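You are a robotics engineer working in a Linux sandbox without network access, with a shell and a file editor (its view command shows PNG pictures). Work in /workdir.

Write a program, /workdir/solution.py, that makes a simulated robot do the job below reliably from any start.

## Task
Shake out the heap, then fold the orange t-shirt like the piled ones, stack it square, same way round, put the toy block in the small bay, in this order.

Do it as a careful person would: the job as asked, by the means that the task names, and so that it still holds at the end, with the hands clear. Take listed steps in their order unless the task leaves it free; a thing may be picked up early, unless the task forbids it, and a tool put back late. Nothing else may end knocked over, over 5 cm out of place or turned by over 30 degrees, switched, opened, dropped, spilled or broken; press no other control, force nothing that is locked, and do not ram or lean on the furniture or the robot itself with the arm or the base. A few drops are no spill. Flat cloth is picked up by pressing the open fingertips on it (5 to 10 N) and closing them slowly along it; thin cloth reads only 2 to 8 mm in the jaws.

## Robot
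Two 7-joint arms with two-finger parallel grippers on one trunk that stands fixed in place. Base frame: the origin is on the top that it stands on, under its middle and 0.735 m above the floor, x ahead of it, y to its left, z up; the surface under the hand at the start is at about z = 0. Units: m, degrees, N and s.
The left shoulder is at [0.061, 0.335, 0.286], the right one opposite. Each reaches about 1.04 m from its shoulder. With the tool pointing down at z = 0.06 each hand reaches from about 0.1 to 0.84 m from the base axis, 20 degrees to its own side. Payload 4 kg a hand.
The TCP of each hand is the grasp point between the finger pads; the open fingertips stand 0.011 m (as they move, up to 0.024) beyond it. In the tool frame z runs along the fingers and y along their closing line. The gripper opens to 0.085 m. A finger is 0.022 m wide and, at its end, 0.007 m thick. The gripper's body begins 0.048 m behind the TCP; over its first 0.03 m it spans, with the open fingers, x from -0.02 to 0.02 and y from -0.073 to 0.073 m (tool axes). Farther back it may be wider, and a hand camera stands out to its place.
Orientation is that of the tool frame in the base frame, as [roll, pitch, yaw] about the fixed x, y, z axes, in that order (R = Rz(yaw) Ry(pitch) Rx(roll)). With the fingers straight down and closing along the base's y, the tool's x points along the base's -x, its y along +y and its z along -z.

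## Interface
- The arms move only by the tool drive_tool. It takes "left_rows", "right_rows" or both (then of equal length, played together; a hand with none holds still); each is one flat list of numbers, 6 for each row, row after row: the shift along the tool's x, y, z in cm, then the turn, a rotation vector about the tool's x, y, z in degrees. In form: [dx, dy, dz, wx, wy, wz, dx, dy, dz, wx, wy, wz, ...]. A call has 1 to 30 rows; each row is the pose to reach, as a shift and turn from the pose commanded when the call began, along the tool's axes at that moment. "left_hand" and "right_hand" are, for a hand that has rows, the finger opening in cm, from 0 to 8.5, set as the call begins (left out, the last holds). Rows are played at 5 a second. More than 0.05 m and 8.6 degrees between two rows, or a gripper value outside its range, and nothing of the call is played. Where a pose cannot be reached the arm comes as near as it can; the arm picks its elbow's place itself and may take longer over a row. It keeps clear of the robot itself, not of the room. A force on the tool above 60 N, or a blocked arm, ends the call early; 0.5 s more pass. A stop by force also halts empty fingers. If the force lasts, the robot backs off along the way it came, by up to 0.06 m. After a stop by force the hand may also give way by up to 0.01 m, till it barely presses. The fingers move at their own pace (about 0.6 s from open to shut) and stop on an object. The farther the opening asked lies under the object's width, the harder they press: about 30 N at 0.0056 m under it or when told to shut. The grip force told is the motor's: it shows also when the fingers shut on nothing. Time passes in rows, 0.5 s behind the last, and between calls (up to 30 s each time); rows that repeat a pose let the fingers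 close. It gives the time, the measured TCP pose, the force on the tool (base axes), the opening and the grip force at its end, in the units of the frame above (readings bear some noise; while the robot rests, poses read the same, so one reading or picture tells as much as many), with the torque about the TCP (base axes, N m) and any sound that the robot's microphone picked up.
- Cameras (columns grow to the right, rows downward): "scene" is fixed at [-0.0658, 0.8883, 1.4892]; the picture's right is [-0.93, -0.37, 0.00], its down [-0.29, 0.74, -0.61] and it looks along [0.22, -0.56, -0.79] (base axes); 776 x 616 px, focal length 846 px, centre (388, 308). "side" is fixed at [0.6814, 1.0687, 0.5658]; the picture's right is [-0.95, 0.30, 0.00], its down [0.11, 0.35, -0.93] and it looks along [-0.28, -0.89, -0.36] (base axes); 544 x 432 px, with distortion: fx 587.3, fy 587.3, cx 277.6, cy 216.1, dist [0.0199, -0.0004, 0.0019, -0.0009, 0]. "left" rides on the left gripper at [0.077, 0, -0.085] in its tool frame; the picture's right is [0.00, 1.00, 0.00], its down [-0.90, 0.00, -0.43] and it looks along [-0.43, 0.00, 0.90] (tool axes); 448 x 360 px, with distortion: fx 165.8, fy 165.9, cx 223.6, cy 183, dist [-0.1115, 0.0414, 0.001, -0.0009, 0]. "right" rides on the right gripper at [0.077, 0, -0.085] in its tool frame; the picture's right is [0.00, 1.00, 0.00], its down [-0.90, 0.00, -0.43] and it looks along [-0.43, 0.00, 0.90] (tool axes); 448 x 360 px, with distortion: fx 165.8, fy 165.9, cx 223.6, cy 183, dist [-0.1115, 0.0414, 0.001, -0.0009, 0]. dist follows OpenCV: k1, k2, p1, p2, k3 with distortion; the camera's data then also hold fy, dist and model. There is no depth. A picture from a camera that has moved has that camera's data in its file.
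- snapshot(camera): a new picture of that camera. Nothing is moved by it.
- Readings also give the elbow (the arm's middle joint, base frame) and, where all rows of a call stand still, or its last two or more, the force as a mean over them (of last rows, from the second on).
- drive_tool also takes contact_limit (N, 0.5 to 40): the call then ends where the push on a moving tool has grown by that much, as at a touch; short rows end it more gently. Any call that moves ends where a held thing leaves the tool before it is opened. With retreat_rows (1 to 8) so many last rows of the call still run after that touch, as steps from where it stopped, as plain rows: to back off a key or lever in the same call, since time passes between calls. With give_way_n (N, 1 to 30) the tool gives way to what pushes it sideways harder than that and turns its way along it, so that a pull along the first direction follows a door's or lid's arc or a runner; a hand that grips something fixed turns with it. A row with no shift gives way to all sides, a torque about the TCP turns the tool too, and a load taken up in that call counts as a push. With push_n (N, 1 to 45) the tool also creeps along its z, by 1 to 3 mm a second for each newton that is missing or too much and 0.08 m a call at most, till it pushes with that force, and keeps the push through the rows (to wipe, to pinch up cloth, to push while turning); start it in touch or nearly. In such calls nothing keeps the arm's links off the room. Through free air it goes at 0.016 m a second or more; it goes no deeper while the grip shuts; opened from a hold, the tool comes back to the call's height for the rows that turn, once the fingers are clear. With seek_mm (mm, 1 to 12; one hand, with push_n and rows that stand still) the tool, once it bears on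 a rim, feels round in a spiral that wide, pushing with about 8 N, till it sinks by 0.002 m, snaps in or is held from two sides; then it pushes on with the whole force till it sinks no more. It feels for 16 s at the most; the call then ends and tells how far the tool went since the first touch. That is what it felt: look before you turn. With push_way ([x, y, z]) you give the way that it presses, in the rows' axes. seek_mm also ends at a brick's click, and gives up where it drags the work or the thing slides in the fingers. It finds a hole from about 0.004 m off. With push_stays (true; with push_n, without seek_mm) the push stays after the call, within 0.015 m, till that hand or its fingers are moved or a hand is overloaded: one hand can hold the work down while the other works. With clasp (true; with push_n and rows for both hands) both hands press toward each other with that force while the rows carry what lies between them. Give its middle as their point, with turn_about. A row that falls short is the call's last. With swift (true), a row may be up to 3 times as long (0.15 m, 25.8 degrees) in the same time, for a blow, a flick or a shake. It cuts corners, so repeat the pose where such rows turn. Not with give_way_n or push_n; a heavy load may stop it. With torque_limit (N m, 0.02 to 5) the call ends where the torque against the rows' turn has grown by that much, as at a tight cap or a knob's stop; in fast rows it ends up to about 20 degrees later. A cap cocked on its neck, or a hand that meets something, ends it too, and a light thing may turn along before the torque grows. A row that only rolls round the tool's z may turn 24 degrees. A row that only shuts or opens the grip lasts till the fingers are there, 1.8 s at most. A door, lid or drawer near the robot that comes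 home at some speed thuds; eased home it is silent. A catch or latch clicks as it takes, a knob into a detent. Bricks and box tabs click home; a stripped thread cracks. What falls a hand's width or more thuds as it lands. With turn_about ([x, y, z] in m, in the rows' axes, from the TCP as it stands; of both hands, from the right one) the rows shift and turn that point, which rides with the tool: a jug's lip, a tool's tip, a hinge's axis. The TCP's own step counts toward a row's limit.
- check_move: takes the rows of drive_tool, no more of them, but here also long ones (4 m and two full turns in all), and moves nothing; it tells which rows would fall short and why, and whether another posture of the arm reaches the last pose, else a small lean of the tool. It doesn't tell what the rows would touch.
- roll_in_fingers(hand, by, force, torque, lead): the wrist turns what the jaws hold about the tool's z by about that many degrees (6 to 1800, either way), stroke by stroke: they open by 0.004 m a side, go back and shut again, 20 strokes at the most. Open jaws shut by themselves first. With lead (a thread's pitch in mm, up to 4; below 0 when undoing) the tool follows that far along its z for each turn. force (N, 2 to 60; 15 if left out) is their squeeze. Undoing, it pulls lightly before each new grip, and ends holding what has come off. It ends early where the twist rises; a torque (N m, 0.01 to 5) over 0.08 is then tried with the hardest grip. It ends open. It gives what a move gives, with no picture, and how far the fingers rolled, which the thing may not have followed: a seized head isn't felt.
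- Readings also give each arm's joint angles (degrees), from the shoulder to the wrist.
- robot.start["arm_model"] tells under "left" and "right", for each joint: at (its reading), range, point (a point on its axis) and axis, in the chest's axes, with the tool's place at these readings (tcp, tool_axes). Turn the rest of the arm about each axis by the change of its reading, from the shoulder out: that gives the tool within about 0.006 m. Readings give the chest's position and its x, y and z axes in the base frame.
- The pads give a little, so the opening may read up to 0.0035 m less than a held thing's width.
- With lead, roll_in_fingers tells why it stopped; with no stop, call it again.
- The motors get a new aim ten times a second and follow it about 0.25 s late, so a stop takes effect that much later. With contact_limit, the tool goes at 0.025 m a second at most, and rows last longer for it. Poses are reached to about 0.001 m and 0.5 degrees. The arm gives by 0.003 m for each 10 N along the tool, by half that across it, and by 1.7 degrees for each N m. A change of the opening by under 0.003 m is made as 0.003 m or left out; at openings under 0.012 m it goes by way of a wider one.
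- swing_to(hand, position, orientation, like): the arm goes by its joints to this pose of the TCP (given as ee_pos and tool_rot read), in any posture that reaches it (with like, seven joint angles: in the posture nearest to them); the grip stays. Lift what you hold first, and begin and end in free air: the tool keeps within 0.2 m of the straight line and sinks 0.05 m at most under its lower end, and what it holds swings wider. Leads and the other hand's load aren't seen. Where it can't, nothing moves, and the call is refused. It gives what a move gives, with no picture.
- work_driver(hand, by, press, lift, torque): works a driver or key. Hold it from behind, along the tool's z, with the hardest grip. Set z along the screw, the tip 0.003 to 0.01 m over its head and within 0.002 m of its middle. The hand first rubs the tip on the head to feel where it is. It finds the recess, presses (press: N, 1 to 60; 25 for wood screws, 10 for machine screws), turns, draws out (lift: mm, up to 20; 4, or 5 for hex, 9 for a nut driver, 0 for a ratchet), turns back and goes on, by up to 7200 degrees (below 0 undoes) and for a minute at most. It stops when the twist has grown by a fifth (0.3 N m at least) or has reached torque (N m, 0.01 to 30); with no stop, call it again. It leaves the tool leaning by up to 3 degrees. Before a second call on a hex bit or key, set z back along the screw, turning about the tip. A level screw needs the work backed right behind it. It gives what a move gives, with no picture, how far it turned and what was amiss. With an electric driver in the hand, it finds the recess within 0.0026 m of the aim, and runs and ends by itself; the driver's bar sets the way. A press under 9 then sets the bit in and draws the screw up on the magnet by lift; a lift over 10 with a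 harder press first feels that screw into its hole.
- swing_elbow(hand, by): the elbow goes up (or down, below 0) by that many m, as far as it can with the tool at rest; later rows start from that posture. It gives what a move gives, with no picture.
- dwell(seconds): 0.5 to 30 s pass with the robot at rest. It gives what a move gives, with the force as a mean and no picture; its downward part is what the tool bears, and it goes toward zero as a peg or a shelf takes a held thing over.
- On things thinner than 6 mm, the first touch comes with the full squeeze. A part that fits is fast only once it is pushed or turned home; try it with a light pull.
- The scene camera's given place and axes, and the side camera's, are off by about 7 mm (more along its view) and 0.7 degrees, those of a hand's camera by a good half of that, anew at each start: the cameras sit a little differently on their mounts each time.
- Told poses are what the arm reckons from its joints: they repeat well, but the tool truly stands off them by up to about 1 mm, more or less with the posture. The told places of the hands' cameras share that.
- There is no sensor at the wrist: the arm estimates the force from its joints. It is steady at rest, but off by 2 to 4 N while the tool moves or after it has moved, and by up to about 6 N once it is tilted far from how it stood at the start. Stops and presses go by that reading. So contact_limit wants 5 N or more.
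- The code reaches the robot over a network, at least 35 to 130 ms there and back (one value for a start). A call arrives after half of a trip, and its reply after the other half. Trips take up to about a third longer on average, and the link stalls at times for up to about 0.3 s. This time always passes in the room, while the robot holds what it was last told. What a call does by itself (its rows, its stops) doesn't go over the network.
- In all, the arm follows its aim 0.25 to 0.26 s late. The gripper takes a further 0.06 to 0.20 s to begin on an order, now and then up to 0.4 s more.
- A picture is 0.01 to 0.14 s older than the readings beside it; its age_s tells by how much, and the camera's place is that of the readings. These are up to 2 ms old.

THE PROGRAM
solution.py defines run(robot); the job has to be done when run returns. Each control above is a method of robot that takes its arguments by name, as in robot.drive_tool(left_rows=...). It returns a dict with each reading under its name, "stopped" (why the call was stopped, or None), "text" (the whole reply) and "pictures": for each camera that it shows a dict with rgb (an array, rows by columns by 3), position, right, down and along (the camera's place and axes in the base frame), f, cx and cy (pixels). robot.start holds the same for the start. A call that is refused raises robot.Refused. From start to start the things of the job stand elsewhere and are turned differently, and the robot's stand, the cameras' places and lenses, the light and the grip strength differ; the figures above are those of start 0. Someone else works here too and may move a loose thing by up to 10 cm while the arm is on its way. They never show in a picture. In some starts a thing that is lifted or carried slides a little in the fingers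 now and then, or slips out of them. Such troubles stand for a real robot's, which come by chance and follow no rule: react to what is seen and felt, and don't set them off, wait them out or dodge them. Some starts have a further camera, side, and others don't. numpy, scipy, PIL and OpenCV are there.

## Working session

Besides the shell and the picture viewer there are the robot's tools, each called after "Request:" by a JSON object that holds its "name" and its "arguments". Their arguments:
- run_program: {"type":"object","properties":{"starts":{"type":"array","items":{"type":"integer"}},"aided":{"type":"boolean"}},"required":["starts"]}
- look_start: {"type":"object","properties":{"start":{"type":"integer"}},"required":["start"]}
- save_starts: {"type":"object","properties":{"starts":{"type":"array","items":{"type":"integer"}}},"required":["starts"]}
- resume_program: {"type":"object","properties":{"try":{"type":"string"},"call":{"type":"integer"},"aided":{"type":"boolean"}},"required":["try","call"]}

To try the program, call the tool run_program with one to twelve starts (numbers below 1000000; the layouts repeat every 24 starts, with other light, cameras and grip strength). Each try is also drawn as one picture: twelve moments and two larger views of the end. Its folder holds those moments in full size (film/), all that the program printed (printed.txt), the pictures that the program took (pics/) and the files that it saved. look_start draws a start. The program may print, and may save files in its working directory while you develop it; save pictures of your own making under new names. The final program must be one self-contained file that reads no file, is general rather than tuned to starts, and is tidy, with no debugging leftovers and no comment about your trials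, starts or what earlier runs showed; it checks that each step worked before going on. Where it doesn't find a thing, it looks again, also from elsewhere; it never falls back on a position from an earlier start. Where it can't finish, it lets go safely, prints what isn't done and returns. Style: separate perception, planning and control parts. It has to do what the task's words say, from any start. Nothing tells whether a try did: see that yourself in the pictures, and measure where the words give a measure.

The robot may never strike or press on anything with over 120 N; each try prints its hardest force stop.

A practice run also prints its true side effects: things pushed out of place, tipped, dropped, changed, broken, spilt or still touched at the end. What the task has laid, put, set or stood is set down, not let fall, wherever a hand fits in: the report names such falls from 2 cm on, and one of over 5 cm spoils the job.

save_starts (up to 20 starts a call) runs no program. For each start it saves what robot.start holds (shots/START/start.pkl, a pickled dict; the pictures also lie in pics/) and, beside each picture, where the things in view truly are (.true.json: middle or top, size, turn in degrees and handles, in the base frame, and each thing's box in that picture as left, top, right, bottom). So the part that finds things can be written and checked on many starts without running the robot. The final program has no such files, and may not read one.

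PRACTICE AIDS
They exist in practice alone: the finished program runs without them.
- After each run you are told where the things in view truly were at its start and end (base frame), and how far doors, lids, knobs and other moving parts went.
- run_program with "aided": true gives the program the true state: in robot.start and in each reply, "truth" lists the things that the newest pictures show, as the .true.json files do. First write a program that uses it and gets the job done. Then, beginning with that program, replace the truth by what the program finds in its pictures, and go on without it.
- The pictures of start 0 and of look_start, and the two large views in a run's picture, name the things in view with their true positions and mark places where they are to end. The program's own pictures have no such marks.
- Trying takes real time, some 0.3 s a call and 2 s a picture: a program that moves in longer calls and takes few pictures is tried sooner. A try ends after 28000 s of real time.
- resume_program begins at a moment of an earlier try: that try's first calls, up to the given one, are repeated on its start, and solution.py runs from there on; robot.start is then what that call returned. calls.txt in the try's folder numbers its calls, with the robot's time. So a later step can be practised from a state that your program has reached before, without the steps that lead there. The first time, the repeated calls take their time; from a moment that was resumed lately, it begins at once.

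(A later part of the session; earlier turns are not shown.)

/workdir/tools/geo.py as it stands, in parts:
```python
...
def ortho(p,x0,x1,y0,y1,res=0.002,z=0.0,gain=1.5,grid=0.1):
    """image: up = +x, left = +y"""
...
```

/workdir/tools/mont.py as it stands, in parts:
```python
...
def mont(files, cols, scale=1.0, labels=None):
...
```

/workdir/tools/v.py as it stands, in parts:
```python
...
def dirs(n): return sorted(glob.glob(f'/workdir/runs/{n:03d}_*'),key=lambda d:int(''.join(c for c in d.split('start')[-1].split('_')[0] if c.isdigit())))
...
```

```bash
cd /workdir; cat tools/geo.py tools/v.py tools/mont.py tools/kin.py tools/mock.py
```

```text
import numpy as np, cv2, json, pickle, sys
sys.path.insert(0,'/workdir/tools')
from mont import mont
def load(path):
    p=json.load(open(path.replace('.png','.json')))
    for k in ('position','right','down','along'): p[k]=np.array(p[k],float)
    p['rgb']=cv2.imread(path)[:,:,::-1].copy()
    return p
def project(p,X):
    d=np.asarray(X,float)-p['position']
    z=d@p['along']; x=d@p['right']/z; y=d@p['down']/z
    ok=z>0.01
    if 'dist' in p:
        k1,k2,p1,p2,k3=p['dist']; r2=x*x+y*y; g=1+k1*r2+k2*r2**2+k3*r2**3
        x,y=x*g+2*p1*x*y+p2*(r2+2*x*x), y*g+p1*(r2+2*y*y)+2*p2*x*y
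    return np.where(ok,p['cx']+p['f']*x,-1e4), np.where(ok,p['cy']+p.get('fy',p['f'])*y,-1e4)
def ray(p,u,v):
    K=np.array([[p['f'],0,p['cx']],[0,p.get('fy',p['f']),p['cy']],[0,0,1]])
    x,y=cv2.undistortPointsIter(np.array([[[u,v]]],float),K,np.array(p.get('dist',[0]*5),float),None,None,(3,50,1e-8))[0,0]
    d=p['along']+x*p['right']+y*p['down']; return d/np.linalg.norm(d)
def onplane(p,u,v,z=0):
    d=ray(p,u,v); return p['position']+d*(z-p['position'][2])/d[2]
def ortho(p,x0,x1,y0,y1,res=0.002,z=0.0,gain=1.5,grid=0.1):
    """image: up = +x, left = +y"""
    xs=np.arange(x1,x0,-res); ys=np.arange(y1,y0,-res)
    X=np.stack(list(np.meshgrid(xs,ys,indexing='ij'))+[np.full((len(xs),len(ys)),z)],-1)
    u,v=project(p,X)
    o=cv2.remap(p['rgb'][:,:,::-1].copy(),u.astype(np.float32),v.astype(np.float32),cv2.INTER_CUBIC)
    o=np.clip(o*float(gain),0,255).astype(np.uint8)
    if grid:
        for gx in np.arange(np.ceil(x0/grid)*grid,x1,grid):
            for gy in np.arange(np.ceil(y0/grid)*grid,y1,grid):
                c=(int(round((y1-gy)/res)),int(round((x1-gx)/res))); cv2.drawMarker(o,c,(255,0,0),cv2.MARKER_CROSS,6,1)
            cv2.putText(o,'%.2f'%gx,(2,int((x1-gx)/res)+4),0,0.4,(255,0,0),1,cv2.LINE_AA)
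        for gy in np.arange(np.ceil(y0/grid)*grid,y1,grid):
            cv2.putText(o,'%.2f'%gy,(int((y1-gy)/res)-14,o.shape[0]-4),0,0.4,(255,0,0),1,cv2.LINE_AA)
    return o
def mark(o,x1,y1,res,pts,col=(0,255,0)):
    for q in pts: cv2.circle(o,(int(round((y1-q[1])/res)),int(round((x1-q[0])/res))),4,col,1,cv2.LINE_AA)
def bright(path,g=1.5,size=None):
    o=np.clip(cv2.imread(path).astype(float)*g,0,255).astype(np.uint8)
    return cv2.resize(o,size,interpolation=cv2.INTER_CUBIC if size[0]>o.shape[1] else cv2.INTER_AREA) if size else o
import sys,glob,os; sys.path.insert(0,'/workdir/tools')
from geo import *
def pk(f): return pickle.load(open(f,'rb'))
def dirs(n): return sorted(glob.glob(f'/workdir/runs/{n:03d}_*'),key=lambda d:int(''.join(c for c in d.split('start')[-1].split('_')[0] if c.isdigit())))
def rgb(p,size=None,g=1.5):
    o=np.clip(p['rgb'][:,:,::-1]*float(g),0,255).astype(np.uint8)
    return cv2.resize(o,size,interpolation=cv2.INTER_CUBIC if size[0]>o.shape[1] else cv2.INTER_AREA) if size else o
import sys, cv2, numpy as np
def mont(files, cols, scale=1.0, labels=None):
    ims=[cv2.imread(f) if isinstance(f,str) else f for f in files]
    ims=[cv2.resize(i,None,fx=scale,fy=scale,interpolation=cv2.INTER_AREA if scale<1 else cv2.INTER_CUBIC) for i in ims]
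    h=max(i.shape[0] for i in ims); w=max(i.shape[1] for i in ims)
    rows=(len(ims)+cols-1)//cols
    out=np.zeros((rows*h,cols*w,3),np.uint8)
    for k,i in enumerate(ims):
        r,c=divmod(k,cols)
        out[r*h:r*h+i.shape[0],c*w:c*w+i.shape[1]]=i
        lab=labels[k] if labels else (files[k].split('/')[-1] if isinstance(files[k],str) else str(k))
        cv2.putText(out,lab,(c*w+4,r*h+16),cv2.FONT_HERSHEY_SIMPLEX,0.5,(0,255,255),1,cv2.LINE_AA)
    return out
if __name__=='__main__':
    o,cols,sc=sys.argv[1],int(sys.argv[2]),float(sys.argv[3])
    cv2.imwrite(o,mont(sys.argv[4:],cols,sc))
import numpy as np, pickle
from scipy.spatial.transform import Rotation as Rot
S=pickle.load(open('/workdir/shots/0/start.pkl','rb'))
CH=np.array(S['chest position'])
DOWN = np.array([[-1., 0, 0], [0, 1, 0], [0, 0, -1]])
def Rz(d): return Rot.from_euler('z', d, degrees=True).as_matrix()
def Ry(d): return Rot.from_euler('y', d, degrees=True).as_matrix()
def Rx(d): return Rot.from_euler('x', d, degrees=True).as_matrix()
def rod(a,t):
    K=np.array([[0,-a[2],a[1]],[a[2],0,-a[0]],[-a[1],a[0],0]]); return np.eye(3)+np.sin(t)*K+(1-np.cos(t))*K@K
def fk(h,q):
    m=S['arm_model'][h]; R=np.eye(3); t=np.zeros(3); P=[];Ax=[]
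    for i in range(7):
        a=np.array(m['axis'][i]); a=a/np.linalg.norm(a); p=np.array(m['point'][i])
        P.append(R@p+t+CH); Ax.append(R@a)
        Ri=rod(a,np.radians(q[i]-m['at'][i]))
        t=R@(p-Ri@p)+t; R=R@Ri
    return R@np.array(m['tcp'])+t+CH, R@np.array(m['tool_axes']).T, np.array(P), np.array(Ax)
def ik(h,p,R,q,it=60):
    rg=np.array(S['arm_model'][h]['range']); q=np.array(q,float)
    for k in range(it):
        x,M,P,Ax=fk(h,q)
        e=np.r_[p-x,0.3*Rot.from_matrix(R@M.T).as_rotvec()]
        if np.linalg.norm(e)<3e-4: break
        J=np.r_[np.cross(Ax,x-P).T,0.3*Ax.T]
        for _ in range(3):
            dq=np.degrees(J.T@np.linalg.solve(J@J.T+1e-3*np.eye(6),e))
            bad=((q>=rg[:,1]-1e-6)&(dq>0))|((q<=rg[:,0]+1e-6)&(dq<0))
            if not bad.any(): break
            J[:,bad]=0
        dq*=min(1,15/max(abs(dq).max(),1e-9)); q=np.clip(q+dq,rg[:,0],rg[:,1])
    return q,np.linalg.norm(e)
"""Kinematic stand-in used to vet experiment scripts before they go to the simulator."""
import numpy as np, pickle, json, sys, os, runpy
from scipy.spatial.transform import Rotation as Rot
SH={'left':np.array([0.061,0.335,0.286]),'right':np.array([0.059,-0.335,0.286])}
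HS=np.array([(0,0,0,0.02),(0,0,-0.085,0.04),(0,0,-0.14,0.045),(0,0,-0.2,0.045),(0,0,-0.255,0.047),(0,0,-0.31,0.058),(0.085,0,-0.098,0.027),(0.06,0.025,-0.16,0.028),(0.06,-0.025,-0.16,0.028),(-0.045,0,-0.105,0.027),(0,0.045,-0.07,0.025),(0,-0.045,-0.07,0.025)])
def body(h,p,R):
    W=p-0.3095*R[:,2]; d=W-SH[h]; L=np.linalg.norm(d); n=d/L; Lc=np.clip(L,0.243,0.735)
    a=(0.4208**2-0.3143**2+Lc*Lc)/(2*Lc); up=np.array([0,0,1.])-n[2]*n; up/=np.linalg.norm(up)
    E=SH[h]+a*n+np.sqrt(max(0.4208**2-a*a,0))*up
    f=(W-E)/np.linalg.norm(W-E); j6=np.degrees(np.arccos(f@R[:,2]))
    pts=np.r_[p+HS[:,:3]@R.T,[W+(E-W)*t for t in (.2,.4,.6,.8,1)],[E+(SH[h]-E)*t for t in (.2,.4,.6,.8,1)],[SH[h]-[0,0,z] for z in (.08,.16,.24)]]
    return pts,np.r_[HS[:,3],[.047]*4,.06,[.047]*8],L,j6
class Mock:
    def __init__(s,i,shelf,truth):
        s.start=pickle.load(open(f'/workdir/shots/{i}/start.pkl','rb')); s.shelf=shelf; s.tf=truth; s.n=0
        s.pose={h:(np.array(s.start[h+'_ee_pos']),Rot.from_euler('xyz',s.start[h+'_tool_rot'],degrees=True).as_matrix()) for h in SH}
        s.start['truth']=truth(0); s.t=0; s.looks=0
    def reply(s):
        r=dict(s.start); r['time_s']=round(s.t,1); r['text']=''
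        for h in SH: r[h+'_ee_pos']=s.pose[h][0].round(4); r[h+'_tool_rot']=Rot.from_matrix(s.pose[h][1]).as_euler('xyz',degrees=True); r[h+'_grip_width']=0.003
        r['truth']=s.tf(s.looks); return r
    def snapshot(s,camera): s.looks+=1; return s.reply()
    def drive_tool(s,left_rows=None,right_rows=None,swift=False,**kw):
        s.n+=1; rows={h:np.array(r).reshape(-1,6) for h,r in (('left',left_rows),('right',right_rows)) if r is not None}
        p0=dict(s.pose); bad={}
        def flag(k,v,i):
            if v<bad.get(k,(0,))[0]: bad[k]=(round(float(v),3),i)
        for h,r in rows.items():
            r=np.r_[np.zeros((1,6)),r]; k=3 if swift else 1
            assert np.linalg.norm(np.diff(r[:,:3],axis=0),axis=1).max()<5*k,('step',s.n)
            q=Rot.from_rotvec(r[:,3:],degrees=True); assert np.degrees((q[:-1].inv()*q[1:]).magnitude()).max()<8.6*k,('turn',s.n)
        for i in range(len(next(iter(rows.values())))):
            for h,r in rows.items(): s.pose[h]=(p0[h][0]+p0[h][1]@r[i,:3]/100,p0[h][1]@Rot.from_rotvec(r[i,3:],degrees=True).as_matrix())
            B={h:body(h,*s.pose[h]) for h in SH}; s.t+=0.2
            for h,(P,r,L,j6) in B.items():
                flag(h+' far',0.725-L,i); flag(h+' near',L-0.255,i); flag(h+' j6',114-j6,i); flag(h+' table',(P[1:12,2]-r[1:12]).min()-0.01,i)
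                flag(h+' shelf',(np.hypot(np.maximum(s.shelf-P[:,0],0),np.maximum(0.42-P[:,2],0))-r).min()-0.01,i)
            flag('arms',(np.linalg.norm(B['left'][0][:,None]-B['right'][0],axis=2)-B['left'][1][:,None]-B['right'][1]).min()-0.02,i)
        s.t+=0.5
        if bad: sys.stdout.write(f'call {s.n}: {bad}\n')
        return s.reply()
def nominal(start,C,th,flat_after=1):
    th=np.radians(th); u=np.array([np.cos(th),np.sin(th),0]); v=np.array([-u[1],u[0],0]); C=np.array(C)
    t0=[t for t in json.load(open(f'/workdir/shots/{start}/pics/000_scene.true.json'))['things']]
    def f(n):
        if n<flat_after: return t0
        return [dict(name='orange t-shirt',own_corners=[C+.2*u+.155*v,C+.2*u-.155*v,C-.1*u+.225*v,C-.1*u-.225*v],neck=C-(0.01 if n<3 else .21)*u,lies_open=1,top_z=0)]+t0[1:]
    return f
def go(k,truth,shelf=0.71):
    d=f'/tmp/mock_start{k}'; os.makedirs(d,exist_ok=True); os.chdir(d)
    m=Mock(k%24,shelf,truth); runpy.run_path('/workdir/solution.py')['run'](m); print('start',k,'calls',m.n,'time',round(m.t))
```

View /workdir/start0/pics/000_scene.png

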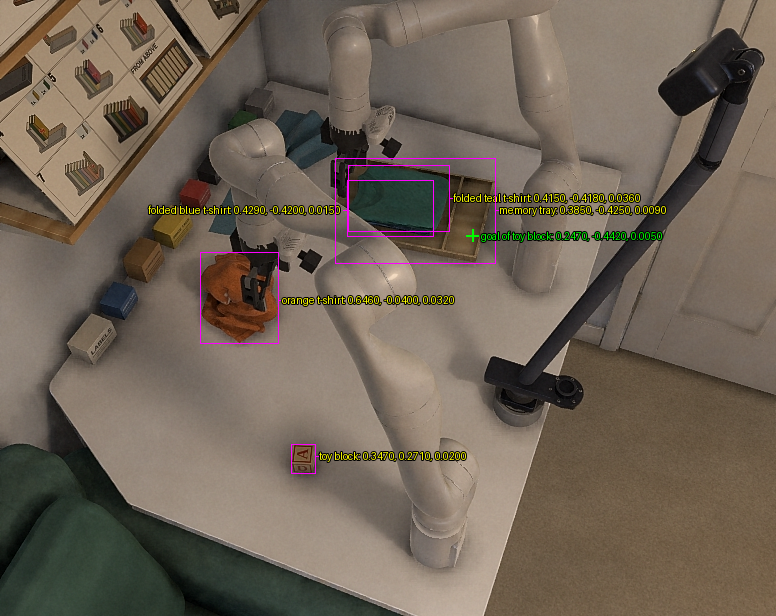

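Request:
{"name": "run_program", "arguments": {"starts": [20,44,68,236,260,284], "aided": true}}

```text
start 20: the program crashed; ended at 49 s after 15 calls; force stops 0; side effects: child tee is still touched; picture: runs/008_start20/film.png
truly, at the start (base frame, m): orange t-shirt middle [0.633, 0.013, 0.032], its own corners (two of the hem, then the upper outer ends) [[0.555, 0.001, 0.001], [0.626, 0.016, 0.001], [0.691, -0.081, 0.001], [0.572, 0.084, 0.001]], the middle of its top edge [0.719, -0.003, 0.005], 20% lying open; toy block middle [0.387, 0.272, 0.02], turned -116.0 degrees; small bay top [0.267, -0.573, 0.005], turned -87.0 degrees; folded teal t-shirt middle [0.437, -0.561, 0.036], turned -86.0 degrees; blue towel middle [0.727, -0.417, 0.01], its own corners [[0.596, -0.601, 0.001], [0.817, -0.64, 0.001], [0.802, -0.189, 0.001], [0.628, -0.227, 0.001]], 59% lying open; folded blue t-shirt middle [0.451, -0.566, 0.015], turned -89.0 degrees; memory tray middle [0.406, -0.566, 0.009], turned -87.0 degrees
truly, at the end (base frame, m): orange t-shirt middle [0.181, -0.093, 0.008], its own corners (two of the hem, then the upper outer ends) [[0.308, 0.084, 0.011], [0.382, -0.211, 0.007], [0.181, -0.312, 0.001], [0.052, 0.095, 0.005]], the middle of its top edge [0.185, -0.08, 0.024], 62% lying open; toy block middle [0.387, 0.272, 0.02], turned -116.0 degrees; small bay top [0.267, -0.573, 0.005], turned -87.0 degrees
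stopped

start 44: the program crashed; ended at 39 s after 15 calls; force stops 0; side effects: none; picture: runs/008_start44/film.png
truly, at the start (base frame, m): orange t-shirt middle [0.633, 0.013, 0.032], its own corners (two of the hem, then the upper outer ends) [[0.555, 0.001, 0.001], [0.626, 0.016, 0.001], [0.691, -0.081, 0.001], [0.572, 0.084, 0.001]], the middle of its top edge [0.719, -0.003, 0.005], 20% lying open; toy block middle [0.387, 0.272, 0.02], turned -116.0 degrees; small bay top [0.267, -0.573, 0.005], turned -87.0 degrees; folded teal t-shirt middle [0.437, -0.561, 0.036], turned -86.0 degrees; folded blue t-shirt middle [0.451, -0.566, 0.015], turned -89.0 degrees; memory tray middle [0.406, -0.566, 0.009], turned -87.0 degrees; blue towel middle [0.727, -0.417, 0.01], its own corners [[0.596, -0.601, 0.001], [0.817, -0.64, 0.001], [0.802, -0.189, 0.001], [0.628, -0.227, 0.001]], 59% lying open
truly, at the end (base frame, m): orange t-shirt middle [0.235, -0.083, 0.009], its own corners (two of the hem, then the upper outer ends) [[0.42, 0.027, 0.009], [0.414, -0.192, 0.011], [0.215, -0.301, 0.008], [0.184, 0.145, 0.009]], the middle of its top edge [0.214, -0.061, 0.012], 65% lying open; toy block middle [0.387, 0.272, 0.02], turned -116.0 degrees; small bay top [0.267, -0.573, 0.005], turned -87.0 degrees
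stopped

start 68: the program crashed; ended at 48 s after 19 calls; force stops 0; side effects: child tee is still touched; picture: runs/008_start68/film.png
truly, at the start (base frame, m): orange t-shirt middle [0.633, 0.013, 0.032], its own corners (two of the hem, then the upper outer ends) [[0.555, 0.001, 0.001], [0.626, 0.016, 0.001], [0.691, -0.081, 0.001], [0.572, 0.084, 0.001]], the middle of its top edge [0.719, -0.003, 0.005], 20% lying open; toy block middle [0.387, 0.272, 0.02], turned -116.0 degrees; small bay top [0.267, -0.573, 0.005], turned -87.0 degrees; folded teal t-shirt middle [0.437, -0.561, 0.036], turned -86.0 degrees; folded blue t-shirt middle [0.451, -0.566, 0.015], turned -89.0 degrees; memory tray middle [0.406, -0.566, 0.009], turned -87.0 degrees; blue towel middle [0.727, -0.417, 0.01], its own corners [[0.596, -0.601, 0.001], [0.817, -0.64, 0.001], [0.802, -0.189, 0.001], [0.628, -0.227, 0.001]], 59% lying open
truly, at the end (base frame, m): orange t-shirt middle [0.258, -0.078, 0.01], its own corners (two of the hem, then the upper outer ends) [[0.391, 0.105, 0.041], [0.485, -0.144, 0.011], [0.288, -0.261, 0.008], [0.187, -0.097, 0.017]], the middle of its top edge [0.221, -0.071, 0.006], 59% lying open; toy block middle [0.387, 0.272, 0.02], turned -116.0 degrees; small bay top [0.267, -0.573, 0.005], turned -87.0 degrees
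stopped

start 236: the program crashed; ended at 47 s after 19 calls; force stops 0; side effects: none; picture: runs/008_start236/film.png
truly, at the start (base frame, m): orange t-shirt middle [0.633, 0.013, 0.032], its own corners (two of the hem, then the upper outer ends) [[0.555, 0.001, 0.001], [0.626, 0.016, 0.001], [0.691, -0.081, 0.001], [0.572, 0.084, 0.001]], the middle of its top edge [0.719, -0.003, 0.005], 20% lying open; toy block middle [0.387, 0.272, 0.02], turned -116.0 degrees; small bay top [0.267, -0.573, 0.005], turned -87.0 degrees; blue towel middle [0.727, -0.417, 0.01], its own corners [[0.596, -0.601, 0.001], [0.817, -0.64, 0.001], [0.802, -0.189, 0.001], [0.628, -0.227, 0.001]], 59% lying open; folded teal t-shirt middle [0.437, -0.561, 0.036], turned -86.0 degrees; folded blue t-shirt middle [0.451, -0.566, 0.015], turned -89.0 degrees; memory tray middle [0.406, -0.566, 0.009], turned -87.0 degrees
truly, at the end (base frame, m): orange t-shirt middle [0.275, -0.051, 0.011], its own corners (two of the hem, then the upper outer ends) [[0.345, 0.102, 0.011], [0.4, -0.084, 0.021], [0.339, -0.261, 0.007], [0.202, 0.142, 0.006]], the middle of its top edge [0.17, -0.074, 0.007], 52% lying open; toy block middle [0.387, 0.272, 0.02], turned -116.0 degrees; small bay top [0.267, -0.573, 0.005], turned -87.0 degrees
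stopped

start 260: the program ran to its end; ended at 80 s after 38 calls; force stops 0; side effects: none; picture: runs/008_start260/film.png
truly, at the start (base frame, m): orange t-shirt middle [0.633, 0.013, 0.032], its own corners (two of the hem, then the upper outer ends) [[0.555, 0.001, 0.001], [0.626, 0.016, 0.001], [0.691, -0.081, 0.001], [0.572, 0.084, 0.001]], the middle of its top edge [0.719, -0.003, 0.005], 20% lying open; toy block middle [0.387, 0.272, 0.02], turned -116.0 degrees; small bay top [0.267, -0.573, 0.005], turned -87.0 degrees; folded teal t-shirt middle [0.437, -0.561, 0.036], turned -86.0 degrees; folded blue t-shirt middle [0.451, -0.566, 0.015], turned -89.0 degrees; blue towel middle [0.727, -0.417, 0.01], its own corners [[0.596, -0.601, 0.001], [0.817, -0.64, 0.001], [0.802, -0.189, 0.001], [0.628, -0.227, 0.001]], 59% lying open; memory tray middle [0.406, -0.566, 0.009], turned -87.0 degrees
truly, at the end (base frame, m): orange t-shirt middle [0.404, 0.003, 0.008], its own corners (two of the hem, then the upper outer ends) [[0.583, 0.072, 0.018], [0.625, 0.007, 0.011], [0.299, 0.032, 0.018], [0.311, -0.061, 0.009]], the middle of its top edge [0.218, -0.022, 0.002], 48% lying open; toy block middle [0.387, 0.272, 0.02], turned -116.0 degrees; small bay top [0.267, -0.573, 0.005], turned -87.0 degrees

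start 284: the program ran to its end; ended at 67 s after 38 calls; force stops 0; side effects: none; picture: runs/008_start284/film.png
truly, at the start (base frame, m): orange t-shirt middle [0.633, 0.013, 0.032], its own corners (two of the hem, then the upper outer ends) [[0.555, 0.001, 0.001], [0.626, 0.016, 0.001], [0.691, -0.081, 0.001], [0.572, 0.084, 0.001]], the middle of its top edge [0.719, -0.003, 0.005], 20% lying open; toy block middle [0.387, 0.272, 0.02], turned -116.0 degrees; small bay top [0.267, -0.573, 0.005], turned -87.0 degrees; folded teal t-shirt middle [0.437, -0.561, 0.036], turned -86.0 degrees; blue towel middle [0.727, -0.417, 0.01], its own corners [[0.596, -0.601, 0.001], [0.817, -0.64, 0.001], [0.802, -0.189, 0.001], [0.628, -0.227, 0.001]], 59% lying open; folded blue t-shirt middle [0.451, -0.566, 0.015], turned -89.0 degrees; memory tray middle [0.406, -0.566, 0.009], turned -87.0 degrees
truly, at the end (base frame, m): orange t-shirt middle [0.384, 0.004, 0.008], its own corners (two of the hem, then the upper outer ends) [[0.585, 0.069, 0.01], [0.578, 0.032, 0.021], [0.266, 0.029, 0.016], [0.31, -0.058, 0.009]], the middle of its top edge [0.198, -0.026, 0.002], 50% lying open; toy block middle [0.387, 0.272, 0.02], turned -116.0 degrees; small bay top [0.267, -0.573, 0.005], turned -87.0 degrees
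```

```bash
cd /workdir; cat > /tmp/a.py <<'E'
from tools.v import *
ims=[];lab=[]
for d in dirs(8):
    for t in ('s1','s2','s3'):
        f=f'{d}/{t}_left.pkl'
        if os.path.exists(f):
            ims.append(ortho(pk(f),0.1,0.8,-0.35,0.35,res=0.002)); lab.append(d.split('_')[-1]+' '+t)
cv2.imwrite('out/a.png',mont(ims,4,1.0,lab))
E
python /tmp/a.py 2>&1 || PYTHONPATH=. python /tmp/a.py; for k in 20 44 68 236; do tail -n 8 runs/008_start$k/log.txt | cut -c1-330; echo; done
```

```text
   call 10 rows, t 40.6 real 5.5 stopped None []
      left [0.3999 0.1003 0.3596] err 0.0005 F [2.1, 0.2, 1.5] w 0.02 0.1 [90.1, -0.8, 42.3, 102.9, 21.7, 62.0, -55.4]
      right [ 0.4006 -0.2194  0.3605] err 0.0010 F [0.8, 3.4, -3.5] w 0.0196 0.0 [3.2, -10.1, -19.3, 110.3, 7.3, 56.1, -25.6]
s2 ([[0.308, 0.084, 0.011], [0.382, -0.211, 0.007], [0.181, -0.312, 0.001], [0.052, 0.095, 0.008]], [0.185, -0.08, 0.024], 0.62, 0.032)
   call 16 rows, t 48.8 real 19.9 stopped stopped in row 16 (left hand): the arm was blocked; the commanded pose is now the measured one []
      left [0.3208 0.0869 0.1615] err 0.1405 F [0.7, -2.1, 1.3] w 0.0347 0.1 [176.5, -40.5, 93.0, 129.5, 67.9, 68.6, -129.3]
      right [0.0637 0.0963 0.0271] err 0.0050 F [2.5, 0.7, 3.4] w 0.0352 0.7 [66.3, 46.2, -35.1, 108.9, 41.6, 38.9, -115.7]
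       ['stops so far: 1', 'stopped in row 16 (left hand): the arm was blocked; the commanded pose is now the measured one']

   call 10 rows, t 36.9 real 9.2 stopped None []
      left [0.3997 0.1007 0.3601] err 0.0008 F [-0.2, -1.7, -1.7] w 0.0198 0.1 [118.3, -2.8, 69.3, 103.0, 23.8, 63.0, -56.8]
      right [ 0.4013 -0.2207  0.3605] err 0.0016 F [-0.8, -0.8, -0.5] w 0.0205 0.1 [-3.0, -10.2, -23.8, 110.0, 5.4, 56.2, -23.3]
s2 ([[0.42, 0.027, 0.009], [0.414, -0.192, 0.011], [0.215, -0.301, 0.008], [0.184, 0.145, 0.009]], [0.214, -0.061, 0.012], 0.65, 0.041)
   call 16 rows, t 39.0 real 2.9 stopped stopped in row 8 (left hand): the arm was blocked (arm near the other arm); the commanded pose is now the measured one []
      left [0.4012 0.0633 0.2267] err 0.2060 F [1.8, -1.8, -0.7] w 0.0352 0.1 [98.5, 19.2, 62.4, 114.7, -4.0, 38.4, -36.9]
      right [ 0.3002 -0.0411  0.2272] err 0.2944 F [-1.1, -0.1, 0.8] w 0.0355 0.1 [20.8, 15.2, -46.3, 111.5, 27.1, 55.8, -81.5]
       ['right hand out of reach, approached as far as the arm can: row 7 (row 7: the arm would meet the other arm; short by 0.012 m and 1.0 degrees)', 'stops so far: 1', 'stopped in row 8 (left hand): the arm was blocked (arm near the other arm); the commanded pose is now the measured one']

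      right [0.1317 0.1251 0.0258] err 0.0039 F [-2.0, -0.6, 10.5] w 0.0351 1.7 [56.0, 50.7, -39.9, 101.8, 44.3, 45.1, -102.6]
   call 1 rows, t 45.0 real 13.2 stopped None []
      left [0.3731 0.1333 0.0281] err 0.0040 F [2.5, -1.6, 7.7] w 0.0023 37.0 [176.5, -78.9, 94.6, 134.5, 96.5, 95.4, -146.7]
      right [0.1326 0.1247 0.0271] err 0.0049 F [0.7, -2.1, 13.0] w 0.0029 36.5 [55.6, 50.5, -40.1, 102.1, 44.4, 44.8, -102.4]
   call 8 rows, t 48.0 real 25.1 stopped stopped in row 8 (left hand): the arm was blocked; the commanded pose is now the measured one []
      left [0.3774 0.1012 0.068 ] err 0.0877 F [0.4, -2.7, -1.9] w 0.0023 37.2 [176.5, -69.8, 93.0, 128.6, 88.5, 87.3, -140.3]
      right [ 0.1964 -0.0944  0.037 ] err 0.0010 F [0.5, 1.6, 2.7] w 0.0023 36.9 [32.9, 35.0, -35.9, 137.3, 56.9, 23.4, -102.0]
       ['stops so far: 1', 'stopped in row 8 (left hand): the arm was blocked; the commanded pose is now the measured one']

   call 16 rows, t 44.6 real 12.9 stopped None []
      left [0.3977 0.1004 0.3613] err 0.0027 F [1.3, 1.4, -0.5] w 0.0195 0.0 [88.0, -1.4, 39.8, 103.1, 22.0, 62.0, -55.7]
      right [ 0.4008 -0.2207  0.361 ] err 0.0015 F [-0.9, -0.7, 0.1] w 0.02 0.1 [15.2, -9.6, -9.5, 110.2, 10.2, 57.0, -28.8]
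s2 ([[0.345, 0.102, 0.011], [0.4, -0.084, 0.021], [0.339, -0.261, 0.007], [0.202, 0.142, 0.006]], [0.17, -0.074, 0.007], 0.52, 0.042)
   call 15 rows, t 46.6 real 3.0 stopped stopped in row 7 (left hand): the arm was blocked (arm near the other arm); the commanded pose is now the measured one []
      left [0.3645 0.0944 0.2258] err 0.2038 F [-0.3, 1.0, 0.5] w 0.0348 0.0 [90.8, 12.1, 42.9, 117.5, 17.8, 45.1, -77.7]
      right [ 0.3075 -0.0374  0.2257] err 0.2904 F [0.3, -1.6, 1.4] w 0.0352 0.2 [33.1, 12.2, -28.9, 112.4, 20.9, 51.3, -56.3]
       ['left hand out of reach, approached as far as the arm can: row 7 (row 7: the arm would meet the other arm; short by 0.018 m and 2.0 degrees)', 'right hand out of reach, approached as far as the arm can: row 7 (row 7: the arm would meet the other arm; short by 0.035 m and 3.0 degrees)', 'the left wrist leant on something,
```

View /workdir/out/a.png

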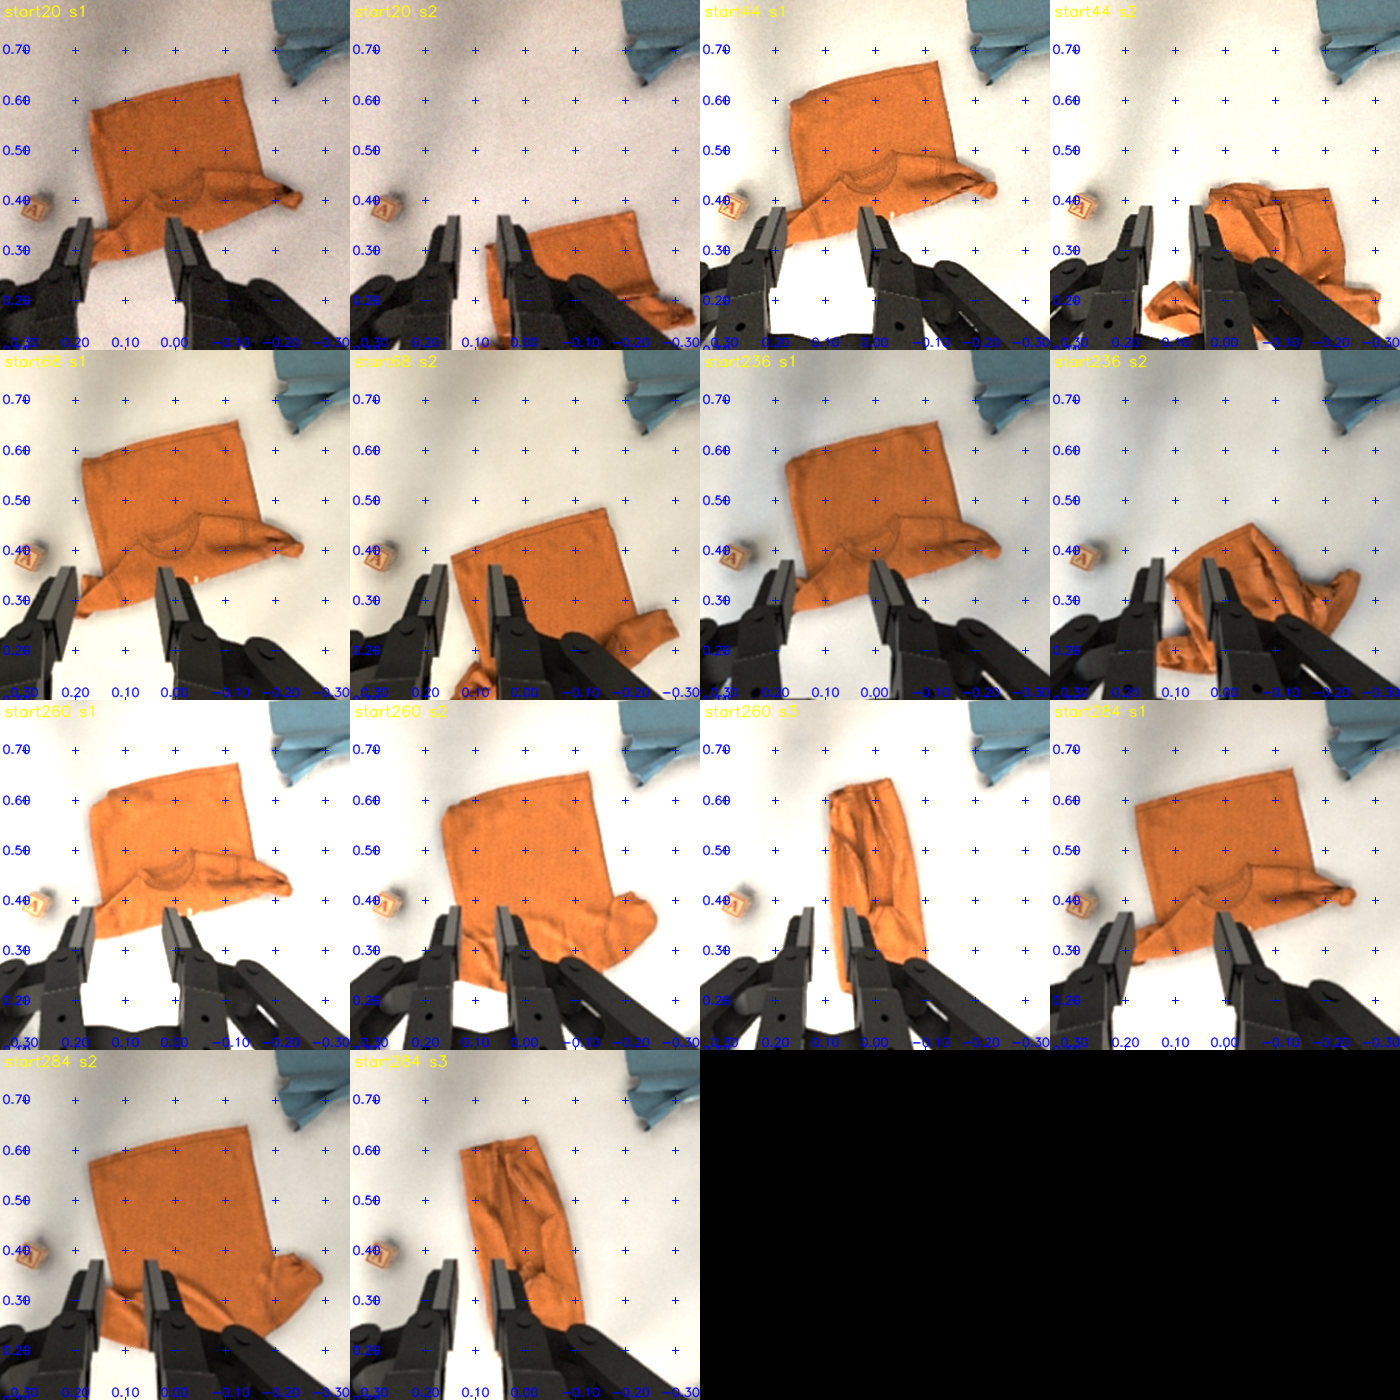

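```bash
cd /workdir; export PYTHONPATH=/workdir; ls runs/008_start260 runs/008_start260/film; cat > /tmp/a.py <<'E'
from tools.v import *
ims=[];lab=[]
for d in dirs(8)[-2:]:
    for t in ('s2','s3'):
        f=f'{d}/{t}_right.pkl'
        ims.append(ortho(pk(f),0.1,0.8,-0.35,0.35,res=0.002,gain=1.2)); lab.append(d.split('_')[-1]+' '+t)
for d in dirs(8)[-2:]:
    for t in ('g0','r0','g1','r1'):
        for h in ('left','right'):
            ims.append(rgb(pk(f'{d}/{t}_{h}.pkl'),(350,281),1.2)); lab.append(d.split('_')[-1]+' '+t+h)
cv2.imwrite('out/a.png',mont(ims,4,1.0,lab))
E
python /tmp/a.py; grep -v '^   ' runs/008_start260/log.txt;  grep -v '^   ' runs/008_start284/log.txt
```

```text
runs/008_start260:
calls.txt
film
film.png
g0_left.pkl
g0_right.pkl
g1_left.pkl
g1_right.pkl
log.txt
p0_left.pkl
pics
printed.txt
r0_left.pkl
r0_right.pkl
r1_left.pkl
r1_right.pkl
s1_left.pkl
s1_right.pkl
s2_left.pkl
s2_right.pkl
s3_left.pkl
s3_right.pkl
solution.py

runs/008_start260/film:
00_0s.png
01_7s.png
02_15s.png
03_24s.png
04_32s.png
05_38s.png
06_54s.png
07_60s.png
08_66s.png
09_74s.png
10_79s.png
11_80s.png
variant pinch 0.006 1
s1 ([[0.569, 0.14, 0.002], [0.674, -0.125, 0.007], [0.434, -0.23, 0.008], [0.311, 0.181, 0.015]], [0.47, 0.016, 0.006], 0.67, 0.032)
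s2 ([[0.567, 0.141, 0.002], [0.657, -0.127, 0.008], [0.35, -0.268, 0.005], [0.274, 0.171, 0.003]], [0.216, -0.067, 0.002], 0.96, 0.024)
s3 ([[0.583, 0.072, 0.018], [0.625, 0.007, 0.011], [0.299, 0.032, 0.018], [0.311, -0.061, 0.009]], [0.218, -0.022, 0.002], 0.48, 0.032)
variant pinch 0.009 1
s1 ([[0.579, 0.179, 0.002], [0.65, -0.122, 0.011], [0.4, -0.231, 0.001], [0.282, 0.168, 0.007]], [0.435, 0.007, 0.006], 0.68, 0.03)
s2 ([[0.567, 0.172, 0.002], [0.637, -0.131, 0.011], [0.339, -0.274, 0.016], [0.258, 0.173, 0.003]], [0.198, -0.069, 0.002], 0.95, 0.023)
s3 ([[0.585, 0.069, 0.01], [0.578, 0.032, 0.021], [0.266, 0.029, 0.016], [0.31, -0.058, 0.009]], [0.198, -0.026, 0.002], 0.5, 0.034)Traceback (most recent call last):
  File "/tmp/a.py", line 1, in <module>
    from tools.v import *
  File "/workdir/tools/v.py", line 2, in <module>
    from geo import *
  File "/workdir/tools/geo.py", line 1, in <module>
    import numpy as np, cv2, json, pickle, sys
ModuleNotFoundError: No module named 'cv2'
```

View /workdir/out/a.png

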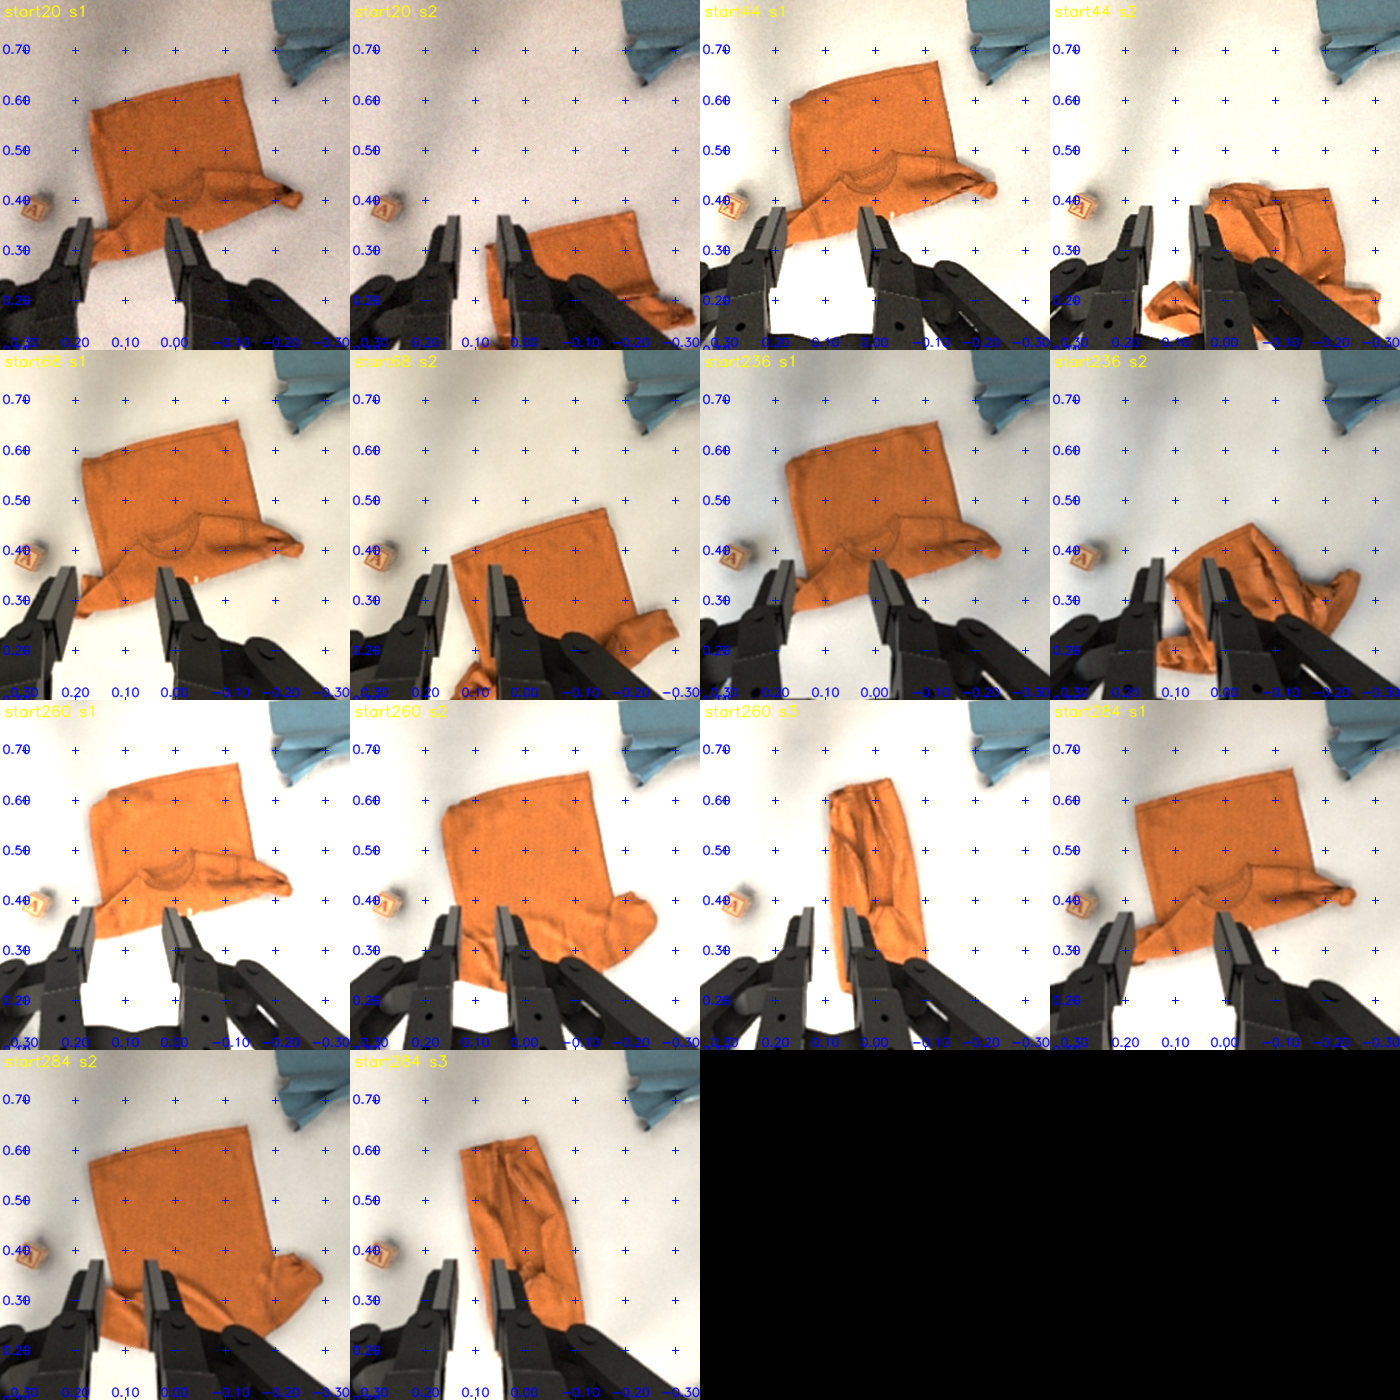

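View /workdir/runs/008_start284/film.png

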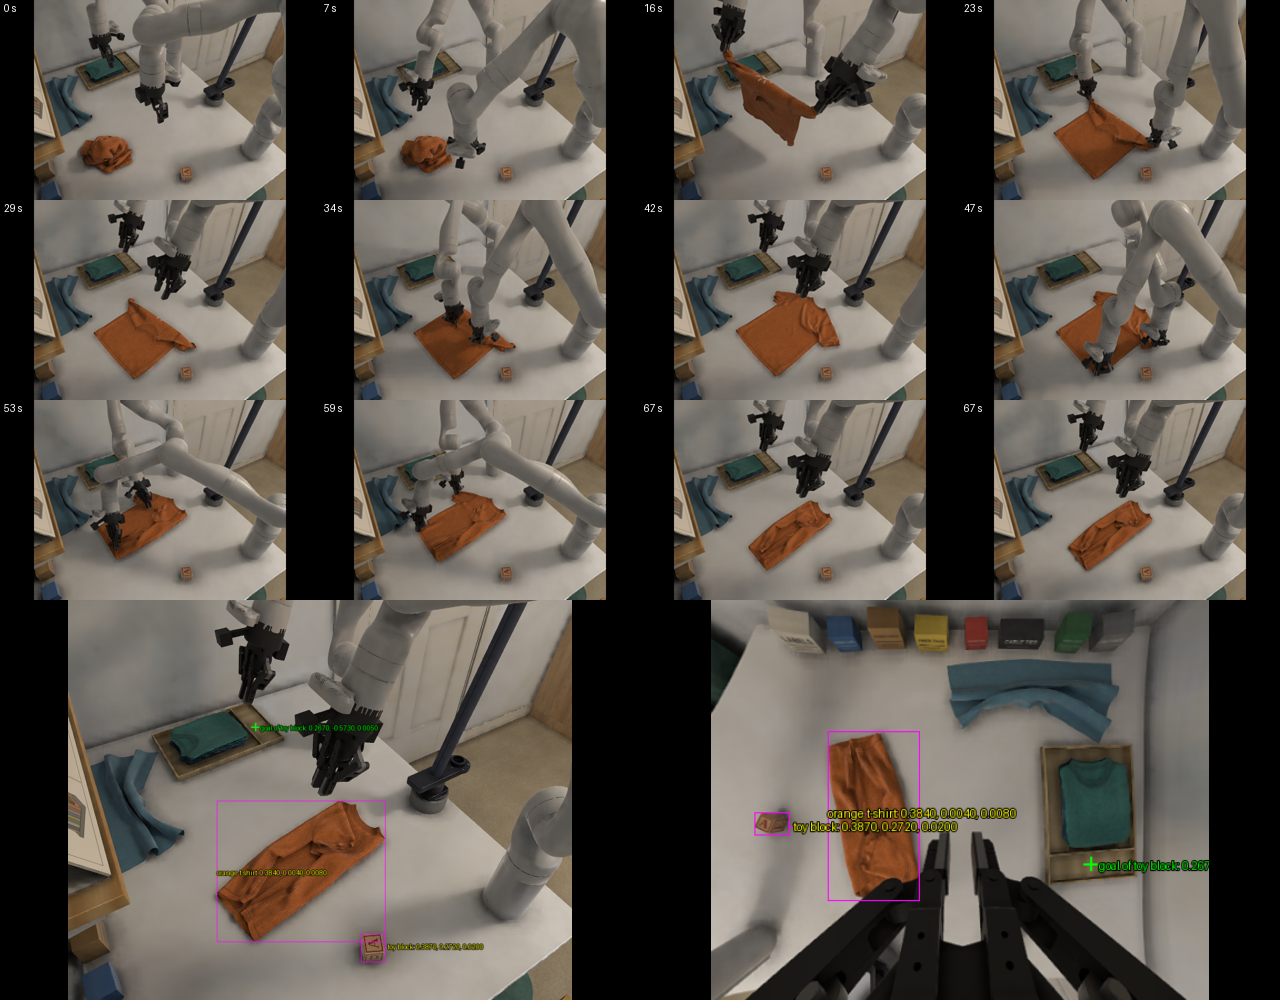

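```bash
cd /workdir; python - <<'E'
from tools.v import *
ims=[];lab=[]
for d in dirs(8)[-2:]:
    for t in ('s2','s3'):
        f=f'{d}/{t}_right.pkl'
        ims.append(ortho(pk(f),0.12,0.72,-0.35,0.25,res=0.0016,gain=1.2)); lab.append(d.split('_')[-1]+' '+t)
cv2.imwrite('out/a.png',mont(ims,4,1.0,lab))
ims=[];lab=[]
for d in dirs(8)[-1:]:
    for t in ('g0','r0','g1','r1'):
        for h in ('left','right'):
            ims.append(rgb(pk(f'{d}/{t}_{h}.pkl'),(350,281),1.2)); lab.append(d.split('_')[-1]+' '+t+h)
cv2.imwrite('out/b.png',mont(ims,4,1.0,lab))
E
```

```text
(no output)
```

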